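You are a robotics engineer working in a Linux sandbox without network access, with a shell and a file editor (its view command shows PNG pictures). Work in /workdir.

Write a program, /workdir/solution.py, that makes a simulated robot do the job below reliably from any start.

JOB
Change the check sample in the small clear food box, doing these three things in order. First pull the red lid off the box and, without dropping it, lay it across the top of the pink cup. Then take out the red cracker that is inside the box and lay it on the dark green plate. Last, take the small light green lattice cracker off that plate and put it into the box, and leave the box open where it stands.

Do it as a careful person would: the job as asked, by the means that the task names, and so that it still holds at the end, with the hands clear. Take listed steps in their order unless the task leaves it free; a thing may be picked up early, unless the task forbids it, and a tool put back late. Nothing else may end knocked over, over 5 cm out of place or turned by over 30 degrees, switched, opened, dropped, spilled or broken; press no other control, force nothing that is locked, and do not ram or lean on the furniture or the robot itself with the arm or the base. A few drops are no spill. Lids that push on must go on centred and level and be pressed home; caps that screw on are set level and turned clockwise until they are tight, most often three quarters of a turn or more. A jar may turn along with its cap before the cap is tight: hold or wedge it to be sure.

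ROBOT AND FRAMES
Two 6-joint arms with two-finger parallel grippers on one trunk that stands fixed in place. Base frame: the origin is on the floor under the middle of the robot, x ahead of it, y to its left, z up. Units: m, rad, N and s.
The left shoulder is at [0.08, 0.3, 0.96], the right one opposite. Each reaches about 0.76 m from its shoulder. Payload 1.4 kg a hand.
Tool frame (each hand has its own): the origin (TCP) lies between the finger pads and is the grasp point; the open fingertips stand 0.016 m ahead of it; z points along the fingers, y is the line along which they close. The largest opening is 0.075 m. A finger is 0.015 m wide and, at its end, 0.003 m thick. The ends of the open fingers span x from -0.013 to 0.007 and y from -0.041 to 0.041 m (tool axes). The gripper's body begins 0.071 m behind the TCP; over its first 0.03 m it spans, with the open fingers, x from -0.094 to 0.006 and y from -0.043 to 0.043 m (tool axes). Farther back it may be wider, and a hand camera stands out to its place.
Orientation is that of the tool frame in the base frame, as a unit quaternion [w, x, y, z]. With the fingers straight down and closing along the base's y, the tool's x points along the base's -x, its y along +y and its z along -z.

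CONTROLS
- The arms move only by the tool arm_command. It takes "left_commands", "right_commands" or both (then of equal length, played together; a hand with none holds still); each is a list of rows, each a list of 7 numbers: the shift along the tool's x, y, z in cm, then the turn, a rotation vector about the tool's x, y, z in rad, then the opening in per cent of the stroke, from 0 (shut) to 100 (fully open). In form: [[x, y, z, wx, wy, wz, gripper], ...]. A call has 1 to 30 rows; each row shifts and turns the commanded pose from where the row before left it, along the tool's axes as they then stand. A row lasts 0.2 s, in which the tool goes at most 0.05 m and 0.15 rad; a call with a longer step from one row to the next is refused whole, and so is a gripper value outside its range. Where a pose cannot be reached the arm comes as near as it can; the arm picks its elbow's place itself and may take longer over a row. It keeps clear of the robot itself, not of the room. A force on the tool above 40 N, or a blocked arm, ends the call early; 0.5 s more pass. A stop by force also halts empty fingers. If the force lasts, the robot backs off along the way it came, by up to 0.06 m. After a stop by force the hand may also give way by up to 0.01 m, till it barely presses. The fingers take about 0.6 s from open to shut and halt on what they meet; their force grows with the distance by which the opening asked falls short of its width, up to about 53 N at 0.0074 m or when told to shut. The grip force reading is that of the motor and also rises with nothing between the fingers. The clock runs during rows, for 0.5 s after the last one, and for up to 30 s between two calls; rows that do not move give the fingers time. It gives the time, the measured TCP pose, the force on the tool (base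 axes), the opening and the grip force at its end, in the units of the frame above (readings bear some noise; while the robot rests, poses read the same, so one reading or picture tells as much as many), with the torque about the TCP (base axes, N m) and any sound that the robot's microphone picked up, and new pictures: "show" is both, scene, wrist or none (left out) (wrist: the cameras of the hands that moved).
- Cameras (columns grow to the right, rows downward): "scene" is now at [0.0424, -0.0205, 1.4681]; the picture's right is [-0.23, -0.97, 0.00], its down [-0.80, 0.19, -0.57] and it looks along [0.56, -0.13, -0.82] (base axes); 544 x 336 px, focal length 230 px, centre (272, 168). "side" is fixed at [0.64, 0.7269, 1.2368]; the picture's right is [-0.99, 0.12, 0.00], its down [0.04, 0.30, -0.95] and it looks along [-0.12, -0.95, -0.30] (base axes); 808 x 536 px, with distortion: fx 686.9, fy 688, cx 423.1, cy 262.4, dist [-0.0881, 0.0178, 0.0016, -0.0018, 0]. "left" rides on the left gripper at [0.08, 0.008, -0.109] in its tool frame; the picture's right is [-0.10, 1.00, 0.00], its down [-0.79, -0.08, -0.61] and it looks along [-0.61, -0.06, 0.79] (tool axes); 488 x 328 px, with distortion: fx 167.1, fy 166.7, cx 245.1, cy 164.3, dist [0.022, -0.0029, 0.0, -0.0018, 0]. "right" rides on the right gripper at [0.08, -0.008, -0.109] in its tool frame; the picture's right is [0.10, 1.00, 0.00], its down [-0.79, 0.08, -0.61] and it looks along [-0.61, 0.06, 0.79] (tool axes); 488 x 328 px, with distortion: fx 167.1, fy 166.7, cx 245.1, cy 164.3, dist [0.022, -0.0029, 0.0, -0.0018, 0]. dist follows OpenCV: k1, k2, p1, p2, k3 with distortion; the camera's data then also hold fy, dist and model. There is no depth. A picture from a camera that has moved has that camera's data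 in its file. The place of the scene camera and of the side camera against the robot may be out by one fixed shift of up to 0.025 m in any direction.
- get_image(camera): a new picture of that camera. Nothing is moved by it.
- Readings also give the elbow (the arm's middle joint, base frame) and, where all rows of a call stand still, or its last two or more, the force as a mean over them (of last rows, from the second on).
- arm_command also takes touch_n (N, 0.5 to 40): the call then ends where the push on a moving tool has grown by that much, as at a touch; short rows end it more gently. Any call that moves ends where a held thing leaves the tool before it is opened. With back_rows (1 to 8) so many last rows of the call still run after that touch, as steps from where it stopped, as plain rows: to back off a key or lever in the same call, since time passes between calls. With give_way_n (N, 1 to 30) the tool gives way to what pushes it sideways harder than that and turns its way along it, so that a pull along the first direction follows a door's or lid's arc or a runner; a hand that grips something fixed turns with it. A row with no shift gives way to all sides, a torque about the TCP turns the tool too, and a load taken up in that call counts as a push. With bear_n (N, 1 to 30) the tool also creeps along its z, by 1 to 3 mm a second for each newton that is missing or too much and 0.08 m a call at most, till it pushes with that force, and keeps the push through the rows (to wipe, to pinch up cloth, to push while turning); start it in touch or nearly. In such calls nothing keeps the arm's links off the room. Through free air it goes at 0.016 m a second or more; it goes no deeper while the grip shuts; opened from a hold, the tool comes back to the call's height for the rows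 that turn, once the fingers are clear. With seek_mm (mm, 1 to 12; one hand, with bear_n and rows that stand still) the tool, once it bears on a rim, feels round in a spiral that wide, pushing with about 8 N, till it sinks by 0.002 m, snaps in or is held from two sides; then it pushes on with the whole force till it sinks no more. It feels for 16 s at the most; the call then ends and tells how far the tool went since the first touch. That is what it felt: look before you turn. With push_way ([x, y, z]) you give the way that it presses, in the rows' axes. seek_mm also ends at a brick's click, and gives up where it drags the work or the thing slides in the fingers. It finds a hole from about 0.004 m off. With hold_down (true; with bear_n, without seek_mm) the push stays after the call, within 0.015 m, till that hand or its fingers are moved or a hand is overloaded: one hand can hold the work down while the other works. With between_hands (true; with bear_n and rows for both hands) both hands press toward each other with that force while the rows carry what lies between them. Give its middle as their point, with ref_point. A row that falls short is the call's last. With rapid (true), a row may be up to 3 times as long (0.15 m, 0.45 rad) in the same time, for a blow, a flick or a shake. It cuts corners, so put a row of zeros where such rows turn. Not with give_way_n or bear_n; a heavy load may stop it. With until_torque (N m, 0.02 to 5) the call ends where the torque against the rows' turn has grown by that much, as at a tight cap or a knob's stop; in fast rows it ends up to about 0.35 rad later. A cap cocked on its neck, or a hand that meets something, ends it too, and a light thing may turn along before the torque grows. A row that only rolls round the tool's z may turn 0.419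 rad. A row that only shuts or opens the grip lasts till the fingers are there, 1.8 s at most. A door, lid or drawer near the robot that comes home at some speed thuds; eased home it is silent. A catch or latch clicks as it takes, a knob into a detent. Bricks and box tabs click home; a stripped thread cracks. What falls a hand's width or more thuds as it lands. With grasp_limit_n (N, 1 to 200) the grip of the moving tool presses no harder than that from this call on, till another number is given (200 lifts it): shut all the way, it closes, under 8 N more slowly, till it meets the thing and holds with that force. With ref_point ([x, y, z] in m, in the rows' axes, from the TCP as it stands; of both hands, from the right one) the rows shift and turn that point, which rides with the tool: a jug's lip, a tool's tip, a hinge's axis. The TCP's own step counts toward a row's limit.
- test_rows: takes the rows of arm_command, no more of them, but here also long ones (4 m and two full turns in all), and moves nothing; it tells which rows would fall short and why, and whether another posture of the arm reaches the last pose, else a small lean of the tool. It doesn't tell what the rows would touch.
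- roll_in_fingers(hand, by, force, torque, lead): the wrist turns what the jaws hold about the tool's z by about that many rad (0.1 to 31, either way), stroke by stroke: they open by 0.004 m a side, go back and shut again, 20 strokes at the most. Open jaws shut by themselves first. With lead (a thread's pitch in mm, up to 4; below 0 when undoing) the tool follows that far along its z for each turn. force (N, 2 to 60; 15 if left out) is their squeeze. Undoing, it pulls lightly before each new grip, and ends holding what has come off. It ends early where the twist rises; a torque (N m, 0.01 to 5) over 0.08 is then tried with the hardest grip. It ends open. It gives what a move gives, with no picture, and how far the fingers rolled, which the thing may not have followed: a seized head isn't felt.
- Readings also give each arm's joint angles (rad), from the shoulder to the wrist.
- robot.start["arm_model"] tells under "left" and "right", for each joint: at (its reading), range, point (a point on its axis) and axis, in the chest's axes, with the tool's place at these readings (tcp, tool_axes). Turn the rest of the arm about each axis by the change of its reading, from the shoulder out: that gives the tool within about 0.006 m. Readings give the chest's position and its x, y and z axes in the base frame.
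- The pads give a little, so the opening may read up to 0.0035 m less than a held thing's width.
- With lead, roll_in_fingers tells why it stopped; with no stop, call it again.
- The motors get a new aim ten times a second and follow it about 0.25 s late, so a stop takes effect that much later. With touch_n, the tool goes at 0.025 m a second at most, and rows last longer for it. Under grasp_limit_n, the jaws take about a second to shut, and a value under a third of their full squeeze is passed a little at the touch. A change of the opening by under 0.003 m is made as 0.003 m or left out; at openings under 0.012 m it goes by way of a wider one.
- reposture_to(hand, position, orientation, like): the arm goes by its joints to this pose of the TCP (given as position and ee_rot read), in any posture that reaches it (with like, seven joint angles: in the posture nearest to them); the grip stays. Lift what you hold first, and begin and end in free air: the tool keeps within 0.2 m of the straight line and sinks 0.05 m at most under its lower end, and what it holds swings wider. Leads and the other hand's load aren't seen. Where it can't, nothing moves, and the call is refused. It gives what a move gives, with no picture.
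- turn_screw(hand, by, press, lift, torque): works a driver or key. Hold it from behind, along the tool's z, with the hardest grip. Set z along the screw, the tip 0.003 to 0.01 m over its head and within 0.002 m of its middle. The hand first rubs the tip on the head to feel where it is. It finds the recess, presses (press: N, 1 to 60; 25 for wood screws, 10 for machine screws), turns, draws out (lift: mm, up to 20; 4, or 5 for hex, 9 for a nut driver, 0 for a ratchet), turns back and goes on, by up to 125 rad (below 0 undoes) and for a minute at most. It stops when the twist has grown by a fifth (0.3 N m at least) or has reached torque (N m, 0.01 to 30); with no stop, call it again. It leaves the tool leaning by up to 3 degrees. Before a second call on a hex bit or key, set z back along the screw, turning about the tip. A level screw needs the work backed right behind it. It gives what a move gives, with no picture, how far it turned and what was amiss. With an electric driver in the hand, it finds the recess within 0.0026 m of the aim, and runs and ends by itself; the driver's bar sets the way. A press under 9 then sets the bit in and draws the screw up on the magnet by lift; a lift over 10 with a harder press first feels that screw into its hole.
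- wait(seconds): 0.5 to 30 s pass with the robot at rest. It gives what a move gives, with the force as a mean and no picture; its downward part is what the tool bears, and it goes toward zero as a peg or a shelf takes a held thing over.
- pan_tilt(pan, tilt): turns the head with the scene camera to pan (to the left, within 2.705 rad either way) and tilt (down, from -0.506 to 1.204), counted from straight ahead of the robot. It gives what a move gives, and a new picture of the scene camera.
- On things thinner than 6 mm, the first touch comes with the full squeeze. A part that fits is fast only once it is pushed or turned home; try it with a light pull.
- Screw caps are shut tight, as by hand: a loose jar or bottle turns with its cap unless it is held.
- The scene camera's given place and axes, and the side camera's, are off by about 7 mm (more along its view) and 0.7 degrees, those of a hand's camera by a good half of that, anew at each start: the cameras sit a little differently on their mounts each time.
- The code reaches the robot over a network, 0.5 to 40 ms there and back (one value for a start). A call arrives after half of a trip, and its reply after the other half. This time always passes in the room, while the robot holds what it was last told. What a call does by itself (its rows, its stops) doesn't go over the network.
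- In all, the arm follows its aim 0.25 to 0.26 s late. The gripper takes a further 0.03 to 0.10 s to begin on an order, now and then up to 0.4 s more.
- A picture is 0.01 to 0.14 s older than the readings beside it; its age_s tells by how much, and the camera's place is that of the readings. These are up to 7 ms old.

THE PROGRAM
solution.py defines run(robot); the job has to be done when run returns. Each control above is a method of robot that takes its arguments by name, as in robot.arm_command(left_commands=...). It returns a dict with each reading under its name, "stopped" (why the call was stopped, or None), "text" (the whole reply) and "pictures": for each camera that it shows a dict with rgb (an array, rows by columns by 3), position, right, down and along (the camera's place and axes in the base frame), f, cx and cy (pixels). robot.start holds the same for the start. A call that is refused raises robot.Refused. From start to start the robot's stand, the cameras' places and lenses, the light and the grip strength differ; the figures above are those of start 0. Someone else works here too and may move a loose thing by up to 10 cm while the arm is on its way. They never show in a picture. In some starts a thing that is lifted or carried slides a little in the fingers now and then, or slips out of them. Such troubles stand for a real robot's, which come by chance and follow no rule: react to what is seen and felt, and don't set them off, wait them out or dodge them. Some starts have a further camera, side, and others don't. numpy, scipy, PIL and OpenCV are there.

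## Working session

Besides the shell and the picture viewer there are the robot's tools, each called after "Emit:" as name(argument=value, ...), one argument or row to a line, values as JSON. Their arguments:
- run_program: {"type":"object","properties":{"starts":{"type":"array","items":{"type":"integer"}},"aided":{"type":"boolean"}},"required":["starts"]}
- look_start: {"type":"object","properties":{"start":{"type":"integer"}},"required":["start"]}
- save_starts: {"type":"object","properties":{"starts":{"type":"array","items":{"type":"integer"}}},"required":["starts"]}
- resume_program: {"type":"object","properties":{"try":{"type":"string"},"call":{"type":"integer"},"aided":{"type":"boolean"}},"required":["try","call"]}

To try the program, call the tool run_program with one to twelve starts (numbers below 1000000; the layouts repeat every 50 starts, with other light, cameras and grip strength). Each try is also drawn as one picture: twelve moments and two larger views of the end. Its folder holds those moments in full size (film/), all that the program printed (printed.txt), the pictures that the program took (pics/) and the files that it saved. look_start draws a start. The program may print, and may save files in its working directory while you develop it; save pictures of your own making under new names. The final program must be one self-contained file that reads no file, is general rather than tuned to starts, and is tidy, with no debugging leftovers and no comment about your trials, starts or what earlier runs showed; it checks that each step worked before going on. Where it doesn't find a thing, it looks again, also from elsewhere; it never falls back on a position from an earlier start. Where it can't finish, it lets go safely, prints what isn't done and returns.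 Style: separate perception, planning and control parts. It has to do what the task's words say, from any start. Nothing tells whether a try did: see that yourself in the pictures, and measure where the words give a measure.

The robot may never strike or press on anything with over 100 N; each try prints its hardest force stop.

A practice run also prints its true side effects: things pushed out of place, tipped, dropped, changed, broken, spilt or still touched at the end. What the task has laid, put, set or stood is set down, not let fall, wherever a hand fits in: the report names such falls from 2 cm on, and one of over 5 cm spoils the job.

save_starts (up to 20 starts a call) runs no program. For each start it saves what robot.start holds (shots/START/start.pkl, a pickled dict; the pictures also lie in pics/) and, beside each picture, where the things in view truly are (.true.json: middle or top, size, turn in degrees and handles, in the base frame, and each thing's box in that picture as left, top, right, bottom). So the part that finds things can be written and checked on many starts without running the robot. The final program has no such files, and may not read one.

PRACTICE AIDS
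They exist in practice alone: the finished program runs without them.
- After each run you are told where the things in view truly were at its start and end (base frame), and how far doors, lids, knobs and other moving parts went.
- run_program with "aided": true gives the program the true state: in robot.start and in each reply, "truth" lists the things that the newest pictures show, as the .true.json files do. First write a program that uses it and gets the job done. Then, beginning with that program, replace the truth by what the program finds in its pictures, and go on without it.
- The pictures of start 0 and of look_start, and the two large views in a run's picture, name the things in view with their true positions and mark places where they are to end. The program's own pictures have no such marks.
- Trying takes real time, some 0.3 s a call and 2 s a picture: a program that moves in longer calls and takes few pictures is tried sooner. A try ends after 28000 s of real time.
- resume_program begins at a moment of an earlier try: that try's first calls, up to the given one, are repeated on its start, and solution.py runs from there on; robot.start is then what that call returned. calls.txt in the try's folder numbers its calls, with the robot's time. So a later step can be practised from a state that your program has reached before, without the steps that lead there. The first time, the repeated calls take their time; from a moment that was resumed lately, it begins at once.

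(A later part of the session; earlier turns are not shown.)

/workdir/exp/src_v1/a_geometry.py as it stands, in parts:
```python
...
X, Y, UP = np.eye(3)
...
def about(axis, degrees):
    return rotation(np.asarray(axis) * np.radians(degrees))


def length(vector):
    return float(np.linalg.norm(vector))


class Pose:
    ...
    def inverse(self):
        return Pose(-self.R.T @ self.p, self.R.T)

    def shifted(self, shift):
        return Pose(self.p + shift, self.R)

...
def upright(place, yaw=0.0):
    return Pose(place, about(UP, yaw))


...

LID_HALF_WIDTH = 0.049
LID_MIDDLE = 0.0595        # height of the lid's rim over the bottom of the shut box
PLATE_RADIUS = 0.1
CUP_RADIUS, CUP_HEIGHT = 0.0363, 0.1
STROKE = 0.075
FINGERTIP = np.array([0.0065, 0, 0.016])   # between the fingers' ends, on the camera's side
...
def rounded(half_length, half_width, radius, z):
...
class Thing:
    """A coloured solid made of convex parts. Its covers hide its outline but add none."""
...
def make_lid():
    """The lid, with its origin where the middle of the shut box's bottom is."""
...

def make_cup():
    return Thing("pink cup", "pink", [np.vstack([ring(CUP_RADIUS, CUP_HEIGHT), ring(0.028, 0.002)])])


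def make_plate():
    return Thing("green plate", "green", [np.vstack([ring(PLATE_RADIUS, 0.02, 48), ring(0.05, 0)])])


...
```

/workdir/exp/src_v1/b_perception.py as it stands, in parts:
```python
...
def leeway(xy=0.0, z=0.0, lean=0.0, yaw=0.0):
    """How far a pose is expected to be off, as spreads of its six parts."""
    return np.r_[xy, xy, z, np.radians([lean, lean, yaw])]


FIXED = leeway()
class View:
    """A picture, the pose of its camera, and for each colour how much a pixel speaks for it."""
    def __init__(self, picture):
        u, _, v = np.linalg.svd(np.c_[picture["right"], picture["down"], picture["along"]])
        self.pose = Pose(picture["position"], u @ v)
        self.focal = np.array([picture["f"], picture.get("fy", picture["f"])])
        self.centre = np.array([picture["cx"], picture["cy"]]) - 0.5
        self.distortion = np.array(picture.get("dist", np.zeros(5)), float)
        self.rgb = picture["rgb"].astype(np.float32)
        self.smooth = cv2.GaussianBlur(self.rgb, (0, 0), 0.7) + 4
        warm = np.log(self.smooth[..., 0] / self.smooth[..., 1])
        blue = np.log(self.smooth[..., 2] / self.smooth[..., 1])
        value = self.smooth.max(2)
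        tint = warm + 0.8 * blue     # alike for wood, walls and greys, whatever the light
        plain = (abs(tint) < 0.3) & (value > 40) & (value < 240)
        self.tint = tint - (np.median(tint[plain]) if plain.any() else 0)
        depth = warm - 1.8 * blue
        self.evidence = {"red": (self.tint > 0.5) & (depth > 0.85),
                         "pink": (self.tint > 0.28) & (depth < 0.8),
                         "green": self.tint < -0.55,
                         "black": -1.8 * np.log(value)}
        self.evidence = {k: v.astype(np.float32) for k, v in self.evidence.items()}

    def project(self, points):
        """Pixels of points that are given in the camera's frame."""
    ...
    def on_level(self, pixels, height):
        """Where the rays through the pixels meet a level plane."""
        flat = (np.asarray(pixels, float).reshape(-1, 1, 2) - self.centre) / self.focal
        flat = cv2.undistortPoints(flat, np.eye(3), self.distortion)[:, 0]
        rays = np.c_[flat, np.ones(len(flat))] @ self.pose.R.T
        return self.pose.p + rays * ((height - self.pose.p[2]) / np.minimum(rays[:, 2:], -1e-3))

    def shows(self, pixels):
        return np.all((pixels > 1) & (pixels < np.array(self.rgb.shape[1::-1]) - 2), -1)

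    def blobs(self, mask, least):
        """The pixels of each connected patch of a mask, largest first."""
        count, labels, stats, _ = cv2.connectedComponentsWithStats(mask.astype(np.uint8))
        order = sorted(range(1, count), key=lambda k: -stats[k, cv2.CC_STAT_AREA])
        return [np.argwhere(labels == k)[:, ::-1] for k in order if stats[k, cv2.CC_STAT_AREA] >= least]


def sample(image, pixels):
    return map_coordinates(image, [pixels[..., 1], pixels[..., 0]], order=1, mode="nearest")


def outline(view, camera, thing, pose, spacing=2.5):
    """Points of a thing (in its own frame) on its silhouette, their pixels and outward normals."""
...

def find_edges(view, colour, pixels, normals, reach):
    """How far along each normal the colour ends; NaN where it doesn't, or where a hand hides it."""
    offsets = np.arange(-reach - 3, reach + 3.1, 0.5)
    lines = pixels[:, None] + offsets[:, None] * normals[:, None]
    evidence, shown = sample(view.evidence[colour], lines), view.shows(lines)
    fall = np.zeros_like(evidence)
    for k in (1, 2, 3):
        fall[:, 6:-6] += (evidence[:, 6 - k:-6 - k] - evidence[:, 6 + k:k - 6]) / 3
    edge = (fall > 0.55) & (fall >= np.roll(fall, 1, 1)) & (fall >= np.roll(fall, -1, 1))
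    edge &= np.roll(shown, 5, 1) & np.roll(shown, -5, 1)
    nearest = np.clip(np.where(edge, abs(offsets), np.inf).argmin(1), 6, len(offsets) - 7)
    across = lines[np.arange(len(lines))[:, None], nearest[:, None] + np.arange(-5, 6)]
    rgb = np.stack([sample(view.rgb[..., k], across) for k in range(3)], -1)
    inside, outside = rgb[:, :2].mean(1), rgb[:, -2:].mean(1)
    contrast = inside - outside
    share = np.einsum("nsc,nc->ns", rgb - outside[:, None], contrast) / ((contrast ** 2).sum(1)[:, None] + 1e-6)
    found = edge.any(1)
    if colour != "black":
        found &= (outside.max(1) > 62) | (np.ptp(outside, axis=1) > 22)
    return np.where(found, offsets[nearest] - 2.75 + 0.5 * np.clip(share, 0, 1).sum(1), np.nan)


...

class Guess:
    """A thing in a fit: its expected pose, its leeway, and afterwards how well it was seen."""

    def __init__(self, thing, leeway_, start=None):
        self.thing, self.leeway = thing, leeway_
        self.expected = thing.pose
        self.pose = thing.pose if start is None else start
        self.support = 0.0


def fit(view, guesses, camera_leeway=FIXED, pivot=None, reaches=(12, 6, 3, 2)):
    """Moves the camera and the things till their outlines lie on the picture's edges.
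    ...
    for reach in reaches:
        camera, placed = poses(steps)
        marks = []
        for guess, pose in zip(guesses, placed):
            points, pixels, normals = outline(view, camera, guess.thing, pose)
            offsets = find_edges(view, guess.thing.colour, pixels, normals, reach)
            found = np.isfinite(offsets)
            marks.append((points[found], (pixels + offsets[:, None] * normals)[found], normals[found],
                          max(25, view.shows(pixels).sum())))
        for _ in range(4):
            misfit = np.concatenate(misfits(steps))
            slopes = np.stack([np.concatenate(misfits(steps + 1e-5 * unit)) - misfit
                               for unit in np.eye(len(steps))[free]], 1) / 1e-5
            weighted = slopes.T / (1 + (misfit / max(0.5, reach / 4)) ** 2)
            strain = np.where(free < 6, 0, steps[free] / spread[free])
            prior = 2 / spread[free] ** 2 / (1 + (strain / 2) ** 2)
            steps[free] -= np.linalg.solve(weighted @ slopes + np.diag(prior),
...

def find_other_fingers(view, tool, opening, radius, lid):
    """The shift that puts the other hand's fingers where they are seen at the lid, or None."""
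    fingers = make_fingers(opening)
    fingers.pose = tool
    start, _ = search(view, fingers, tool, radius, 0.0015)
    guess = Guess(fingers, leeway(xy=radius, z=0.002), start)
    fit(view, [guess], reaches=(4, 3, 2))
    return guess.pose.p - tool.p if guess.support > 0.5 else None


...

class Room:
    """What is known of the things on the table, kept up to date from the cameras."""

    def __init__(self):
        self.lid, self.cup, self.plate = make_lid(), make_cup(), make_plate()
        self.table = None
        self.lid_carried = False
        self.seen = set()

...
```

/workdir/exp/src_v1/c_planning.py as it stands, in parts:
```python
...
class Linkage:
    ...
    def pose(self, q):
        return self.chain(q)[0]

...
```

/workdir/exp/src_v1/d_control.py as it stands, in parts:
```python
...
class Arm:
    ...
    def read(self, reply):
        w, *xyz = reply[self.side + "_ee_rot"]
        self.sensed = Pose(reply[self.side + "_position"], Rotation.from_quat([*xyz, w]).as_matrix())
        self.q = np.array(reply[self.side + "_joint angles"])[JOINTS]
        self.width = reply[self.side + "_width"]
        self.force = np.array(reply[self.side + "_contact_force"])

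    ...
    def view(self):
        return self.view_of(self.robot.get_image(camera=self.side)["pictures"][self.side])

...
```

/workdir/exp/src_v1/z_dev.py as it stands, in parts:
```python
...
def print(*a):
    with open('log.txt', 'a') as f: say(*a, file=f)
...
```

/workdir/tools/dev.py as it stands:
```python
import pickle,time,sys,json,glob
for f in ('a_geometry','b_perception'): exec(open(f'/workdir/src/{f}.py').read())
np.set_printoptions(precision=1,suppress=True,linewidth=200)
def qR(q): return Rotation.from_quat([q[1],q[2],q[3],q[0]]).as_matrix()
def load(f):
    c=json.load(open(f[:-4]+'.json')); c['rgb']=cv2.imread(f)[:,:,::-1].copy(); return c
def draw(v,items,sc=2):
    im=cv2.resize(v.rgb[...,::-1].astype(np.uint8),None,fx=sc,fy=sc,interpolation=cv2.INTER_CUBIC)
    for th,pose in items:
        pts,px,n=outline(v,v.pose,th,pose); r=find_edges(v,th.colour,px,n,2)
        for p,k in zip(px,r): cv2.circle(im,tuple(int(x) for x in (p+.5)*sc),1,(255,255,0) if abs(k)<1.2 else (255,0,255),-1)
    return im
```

View /workdir/view/a.png

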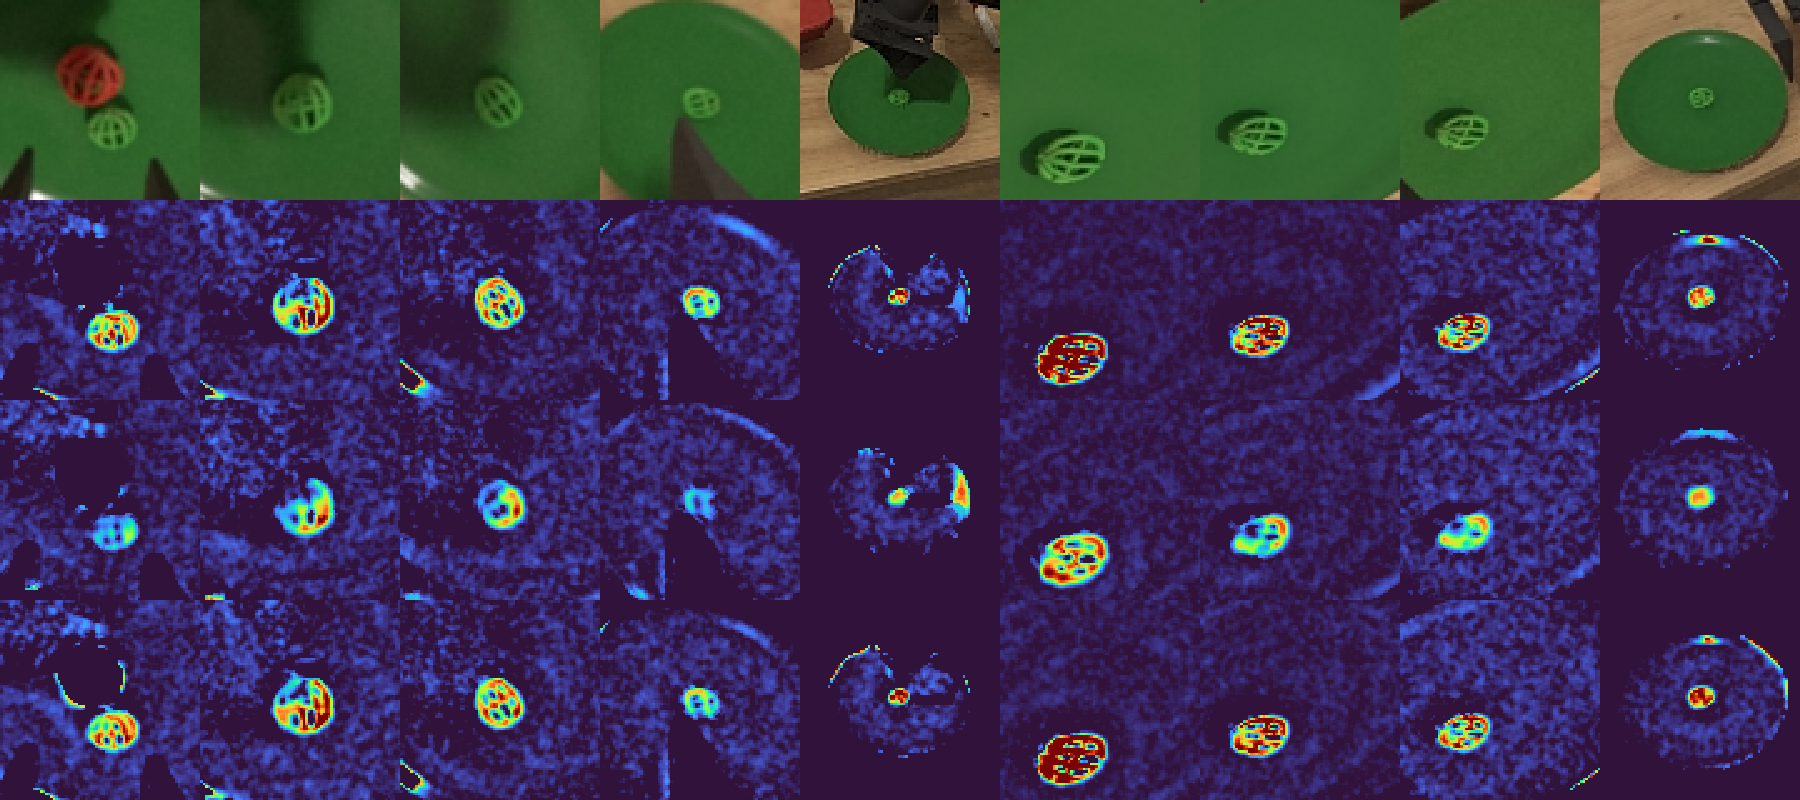

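```bash
cd /workdir && python3 - <<'E'
import re
a=open('src/a_geometry.py').read()
a=a.replace('''LID_HALF_WIDTH = 0.049
LID_MIDDLE = 0.0595        # height of the lid's rim over the bottom of the shut box
PLATE_RADIUS = 0.1
CUP_RADIUS, CUP_HEIGHT = 0.0363, 0.1
''','''LID_MIDDLE, LID_CEILING = 0.0595, 0.0615   # its rim and its inside, over the bottom of the shut box
BOX_HEIGHT, BOX_FLOOR = 0.061, 0.004
PLATE_RADIUS = 0.1
CUP_RADIUS, CUP_HEIGHT = 0.0363, 0.1
CRACKER_MIDDLE = 0.009                     # over what it lies on
''')
a=a.replace('''def make_cup():''','''def make_box():
    walls = np.vstack([rounded(0.072, 0.037, 0.02, 0.001), rounded(0.076, 0.041, 0.021, 0.054)])
    flange = np.vstack([rounded(0.081, 0.045, 0.024, z) for z in (0.054, BOX_HEIGHT)])
    return Thing("clear box", "clear", [walls, flange], round_=False)


def make_cup():''')
open('src/a_geometry.py','w').write(a)
b=open('src/b_perception.py').read()
b=b.replace('''        self.evidence = {"red": (self.tint > 0.5) & (depth > 0.85),
                         "pink": (self.tint > 0.28) & (depth < 0.8),
                         "green": self.tint < -0.55,
                         "black": -1.8 * np.log(value)}
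        self.evidence = {k: v.astype(np.float32) for k, v in self.evidence.items()}
''','''        red, green = (self.tint > 0.5) & (depth > 0.85), self.tint < -0.55
        hand = (value < 66) & (np.ptp(self.smooth, axis=2) < 22) & (abs(self.tint) < 0.3)
        evidence = {"red": red, "pink": (self.tint > 0.28) & (depth < 0.8), "green": green,
                    "black": -1.8 * np.log(value),
                    "clear": 6 * (blue - warm)}      # clear plastic pales the wood behind it
        hidden = {"red": hand, "pink": hand | red, "green": hand | red, "black": np.zeros_like(hand),
                  "clear": hand | (abs(self.tint) > 0.2)}
        self.evidence = {colour: image.astype(np.float32) for colour, image in evidence.items()}
        self.hidden = {colour: image.astype(np.float32) for colour, image in hidden.items()}
''')
old=b[b.index('def find_edges'):b.index('class Guess')]
new='''def in_sight(view, colour, pixels, margin):
    """Which points of an outline are in the picture, with nothing in front on either side."""
    hidden = view.hidden[colour]
    return view.shows(pixels) & (sample(hidden, pixels - margin) + sample(hidden, pixels + margin) < 0.5)


def find_edges(view, colour, pixels, normals, reach):
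    """How far along each normal the colour ends; NaN where it doesn't, or where that is hidden."""
    offsets = np.arange(-reach - 3, reach + 3.1, 0.5)
    lines = pixels[:, None] + offsets[:, None] * normals[:, None]
    evidence = sample(view.evidence[colour], lines)
    fall = np.zeros_like(evidence)
    for k in (1, 2, 3):
        fall[:, 6:-6] += (evidence[:, 6 - k:-6 - k] - evidence[:, 6 + k:k - 6]) / 3
    edge = (fall > (0.3 if colour == "clear" else 0.55)) & (fall >= np.roll(fall, 1, 1)) & (fall >= np.roll(fall, -1, 1))
    shown = view.shows(lines)
    edge &= np.roll(shown, 5, 1) & np.roll(shown, -5, 1) & in_sight(view, colour, lines, 2.5 * normals[:, None])
    nearest = np.clip(np.where(edge, abs(offsets), np.inf).argmin(1), 6, len(offsets) - 7)
    across = lines[np.arange(len(lines))[:, None], nearest[:, None] + np.arange(-5, 6)]
    layers = [view.evidence[colour]] if colour == "clear" else np.moveaxis(view.rgb, 2, 0)
    profile = np.stack([sample(layer, across) for layer in layers], -1)
    outside = profile[:, -2:].mean(1)
    contrast = profile[:, :2].mean(1) - outside
    share = np.einsum("nsc,nc->ns", profile - outside[:, None], contrast) / ((contrast ** 2).sum(1)[:, None] + 1e-6)
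    return np.where(edge.any(1), offsets[nearest] - 2.75 + 0.5 * np.clip(share, 0, 1).sum(1), np.nan)


def search(view, thing, pose, radius, step, yaws=(0,), axes=(X, Y)):
    """The pose on a grid round the given one at which the outline parts the colour best.

    Returns it with the share of the outline that does; hidden parts count little.
    """
    ticks = np.arange(-round(radius / step), round(radius / step) + 1) * step
    shifts = np.array([a * axes[0] + b * axes[1] for a in ticks for b in ticks])
    best = (pose, 0.0)
    for yaw in yaws:
        turned = pose.turned(about(UP, yaw))
        points, _, normals = outline(view, view.pose, thing, turned)
        if len(points) < 8:
            continue
        every = max(1, len(points) // 60)
        points, normals = points[::every], normals[::every]
        seen = view.pose.inverse() @ (turned @ points + shifts[:, None])
        pixels = view.project(seen)
        margin = (1.5 + 0.7 * step * view.focal[0] / np.maximum(seen[..., 2:], 0.03)) * normals
        evidence, visible = view.evidence[thing.colour], in_sight(view, thing.colour, pixels, margin)
        fall = sample(evidence, pixels - margin) - sample(evidence, pixels + margin)
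        score = (np.clip(fall, 0, 1) * visible).mean(1) / (0.5 + 0.5 * visible.mean(1))
        rank = score - 0.02 * np.linalg.norm(shifts, axis=1) / radius - 1e-4 * abs(yaw)
        if rank.max() > best[1]:
            best = (turned.shifted(shifts[rank.argmax()]), float(rank.max()))
    return best


'''
b=b.replace(old,new)
b=b.replace('''                          max(25, view.shows(pixels).sum())))''','''                          max(25, in_sight(view, guess.thing.colour, pixels, 2.5 * normals).sum())))''')
b=b.replace('def find_other_fingers(view, tool, opening, radius, lid):','def find_other_fingers(view, tool, opening, radius):')
old=b[b.index('class Room'):]
new='''def disc(size):
    return cv2.getStructuringElement(cv2.MORPH_ELLIPSE, (size, size))


def cracker_masks(view, colour):
    """Pixels that may belong to the cracker. On the plate, the green one is told by its light bars."""
    if colour == "red":
        return [view.tint > least + 2 / view.smooth.max(2) for least in (0.11, 0.3)]
    light = view.smooth[..., 1] + 10
    bars = light > 1.13 * cv2.morphologyEx(light, cv2.MORPH_OPEN, disc(11))
    return [view.tint < -0.11 - 2 / view.smooth.max(2), bars & (view.tint < -0.3)]


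def find_crackers(view, colour, floor_under):
    """The places on the table, the plate or the box's floor where such a cracker is seen to lie."""
    places = []
    for mask in cracker_masks(view, colour):
        mask = cv2.morphologyEx(mask.astype(np.uint8), cv2.MORPH_OPEN, np.ones((2, 2), np.uint8))
        for patch in view.blobs(cv2.morphologyEx(mask, cv2.MORPH_CLOSE, disc(5)), 20):
            if len(patch) > 4000 or not view.shows(patch).all():
                continue
            hull = cv2.convexHull(patch.astype(np.float32))[:, 0] - 0.5
            place = view.on_level(hull.mean(0), floor_under(view.pose.p))[0]
            rim = view.on_level(hull, floor_under(place) + CRACKER_MIDDLE)
            ray = (rim.mean(0) - view.pose.p) / length(rim.mean(0) - view.pose.p)
            across = np.cross(ray, UP) / length(np.cross(ray, UP))
            along = np.cross(UP, across)
            width, depth = np.ptp(rim @ across), np.ptp(rim @ along) * -ray[2]
            if 0.02 < width < 0.04 and 0.012 < depth < 0.04 and len(patch) > 0.55 * cv2.contourArea(hull):
                middle = sum(axis * ((rim @ axis).min() + (rim @ axis).max()) / 2 for axis in (across, along))
                places.append(middle + floor_under(middle) * UP)
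    return places


class Room:
    """What is known of the things on the table, kept up to date from the cameras."""

    def __init__(self):
        self.lid, self.box, self.cup, self.plate = make_lid(), make_box(), make_cup(), make_plate()
        self.landmarks = [self.lid, self.plate, self.cup]     # what stands still and can be seen
        self.seen = set()

    @property
    def table(self):
        return self.plate.pose.p[2]

    def in_box(self, place):
        return bool(np.all(abs(self.box.pose.inverse() @ place)[:2] < (0.075, 0.04)))

    def from_plate_middle(self, place):
        return length((place - self.plate.pose.p)[:2])

    def floor_under(self, place):
        radius = self.from_plate_middle(place)
        if radius < PLATE_RADIUS:
            return self.table + np.interp(radius, (0.02, 0.055, PLATE_RADIUS), (0.006, 0.009, 0.02))
        return self.table + (BOX_FLOOR if self.in_box(place) else 0)

    def update(self, view, camera_leeway, pivot, lid_leeway=None):
        """Fits the camera and the things in view to one another; returns the camera's correction.

        A lid that is being carried takes part with the leeway given for it.
        """
        guesses = [guess for guess in (self.locate(view, thing) for thing in self.landmarks) if guess]
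        if lid_leeway is not None:
            start, score = search(view, self.lid, self.lid.pose, 0.032, 0.008, (-8, 0, 8))
            guesses += [Guess(self.lid, lid_leeway, start)] * (score > 0.15)
        step = fit(view, guesses, camera_leeway, pivot) if guesses else None
        self.seen = {guess.thing for guess in guesses if guess.support > 0.25}
        for guess in guesses:
            if guess.thing in self.seen:
                guess.thing.pose = guess.pose
        return step if self.seen else np.zeros(6)

    @staticmethod
    def locate(view, thing):
        """A guess at where a thing stands: near its last place, or farther off if it was moved."""
        start, score = search(view, thing, thing.pose, 0.032, 0.008, (0,) if thing.round else (-8, 0, 8))
        if score < 0.7:
            yaws = (0,) if thing.round else range(-40, 41, 10)
            elsewhere, better = search(view, thing, thing.pose, 0.128, 0.008, yaws)
            if better > max(0.55, score + 0.15):
                return Guess(thing, leeway(xy=0.1, yaw=0 if thing.round else 30), elsewhere)
        return Guess(thing, leeway(xy=0.004, yaw=0 if thing.round else 4), start) if score > 0.2 else None

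    def take_bearings(self, view, camera_leeway, pivot, things, radius):
        """Fits the camera alone to things whose poses are known; returns its correction or None."""
        first = things[0]
        shift = first.pose.p - search(view, first, first.pose, radius, radius / 6)[0].p if radius else np.zeros(3)
        view.pose = view.pose.shifted(shift)
        guesses = [Guess(thing, FIXED) for thing in things]
        step = fit(view, guesses, camera_leeway, pivot + shift, (16, 10, 6, 4, 3, 2))
        return step + np.r_[shift, 0, 0, 0] if guesses[0].support > 0.3 else None

    def shift_all(self, shift):
        for thing in self.landmarks:
            thing.pose = thing.pose.shifted(shift)

'''
b=b.replace(old,new)
open('src/b_perception.py','w').write(b)
E
cat > /tmp/c3.py <<'E'
exec(open('/workdir/tools/dev.py').read())
ims=[]
for n in ('129_right','140_right','150_right','160_right','170_right','184_right','187_right','137_scene','119_right'):
    v=View(load(f'/workdir/runs/048_start0/pics/{n}.png')); r=Room()
    r.plate.pose=upright([0.51,-0.18,0.8]); r.cup.pose=upright([0.66,-0.05,0.8]); r.lid.pose=upright([0.662,-0.05,0.8385],11); r.box.pose=upright([0.497 if n<'175' else 0.499,0.027,0.8],-15)
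    r.landmarks=[r.box,r.plate,r.lid]
    sc=search(v,r.box,r.box.pose,0.032,0.008,(-8,0,8))[1]; wide=search(v,r.box,r.box.pose.shifted([0,0.06,0]),0.128,0.008,range(-40,41,10))
    t=time.time(); st=r.update(v,leeway(xy=0.012,z=0.012,lean=3,yaw=3),v.pose@[0,0,0.13]); t=time.time()-t
    print(n,f'{t:.1f}s score {sc:.2f} wide {wide[1]:.2f}',wide[0].p*1e3,'cam',st[:3]*1e3,np.degrees(st[3:]),[x.name for x in r.seen],'box',r.box.pose.p*1e3,round(r.box.pose.yaw,1),'red',[p*1e3 for p in find_crackers(v,'red',r.floor_under)],'green',[p*1e3 for p in find_crackers(v,'green',r.floor_under)])
    im=draw(v,[(t,t.pose) for t in r.landmarks],3); x,y=(130,50) if 'right' in n else (130,70)
    ims.append(cv2.resize(im[y*3:(y+180)*3,x*3:(x+240)*3],(600,450),interpolation=cv2.INTER_AREA))
cv2.imwrite('view/a.png',np.vstack([np.hstack(ims[i:i+3]) for i in (0,3,6)]))
E
python3 /tmp/c3.py
```

```text
129_right 0.1s score 0.76 wide 0.76 [505.  39. 800.] cam [-5.8 -3.9  2.6] [-1.5  1.   1. ] ['green plate', 'red lid', 'clear box'] box [496.4  31.6 800. ] -13.7 red [array([ 692.9, -353.3,  800. ]), array([500.1,  31.6, 804. ]), array([ 692.6, -353.1,  800. ])] green [array([ 510. , -179.9,  806. ])]
140_right 0.3s score 0.69 wide 0.68 [505.  39. 800.] cam [ -5.  -12.6   2.8] [-0.8  1.3  0.2] ['clear box', 'red lid'] box [496.2  30.1 800. ] -12.3 red [array([498.5,  37.7, 804. ]), array([499.5,  41.4, 804. ])] green []
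150_right 0.3s score 0.67 wide 0.65 [505.  39. 800.] cam [ -8.4 -10.5   0. ] [-1.3 -0.  -2. ] ['red lid', 'clear box'] box [494.7  26.7 800. ] -16.0 red [array([500.3,  37.4, 804. ]), array([500.2,  40. , 804. ])] green []
160_right 0.3s score 0.64 wide 0.63 [505.  39. 800.] cam [-3.  -8.7 -0.2] [-2.3  0.3  0.1] ['clear box'] box [497.3  28.  800. ] -14.6 red [array([501.8,  37.2, 804. ])] green []
170_right 0.3s score 0.64 wide 0.58 [505.  39. 800.] cam [-4.  -7.7 -0.8] [-1.3 -0.1 -0.2] ['red lid', 'clear box'] box [497.4  27.8 800. ] -14.8 red [array([503.2,  34.7, 804. ])] green []
184_right 0.3s score 0.61 wide 0.63 [515.  71. 800.] cam [-3.7 -6.9  1.7] [-1.4  1.   0.1] ['green plate', 'clear box', 'red lid'] box [498.7  29.7 800. ] -13.2 red [array([ 515.4, -217.4,  807.4]), array([ 515.2, -216.5,  807.3])] green [array([ 509.5, -178.1,  806. ])]
187_right 0.3s score 0.67 wide 0.68 [507.  39. 800.] cam [ -9.6 -10.7   1.5] [-1.  -0.6 -2.3] ['red lid', 'clear box'] box [497.4  27.4 800. ] -15.7 red [] green []
137_scene 0.0s score 0.88 wide 0.90 [529.  39. 800.] cam [-4.  -4.4 -1.8] [-0.8  0.9  0.7] ['green plate', 'clear box', 'red lid'] box [498.4  28.4 800. ] -16.4 red [array([499.6,  33.2, 804. ]), array([499.5,  33.2, 804. ]), array([ 743.6, -335.9,  800. ]), array([ 685.1, -353.4,  800. ])] green [array([ 511.6, -181.7,  806. ])]
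119_right 0.1s score 0.73 wide 0.69 [505.  31. 800.] cam [-2.2 -0.1  3.1] [-1.6 -0.3  0.3] ['red lid', 'green plate', 'clear box'] box [496.6  27.1 800. ] -14.9 red [array([ 684.9, -353.8,  800. ])] green [array([ 509.5, -181.4,  806. ])]
```

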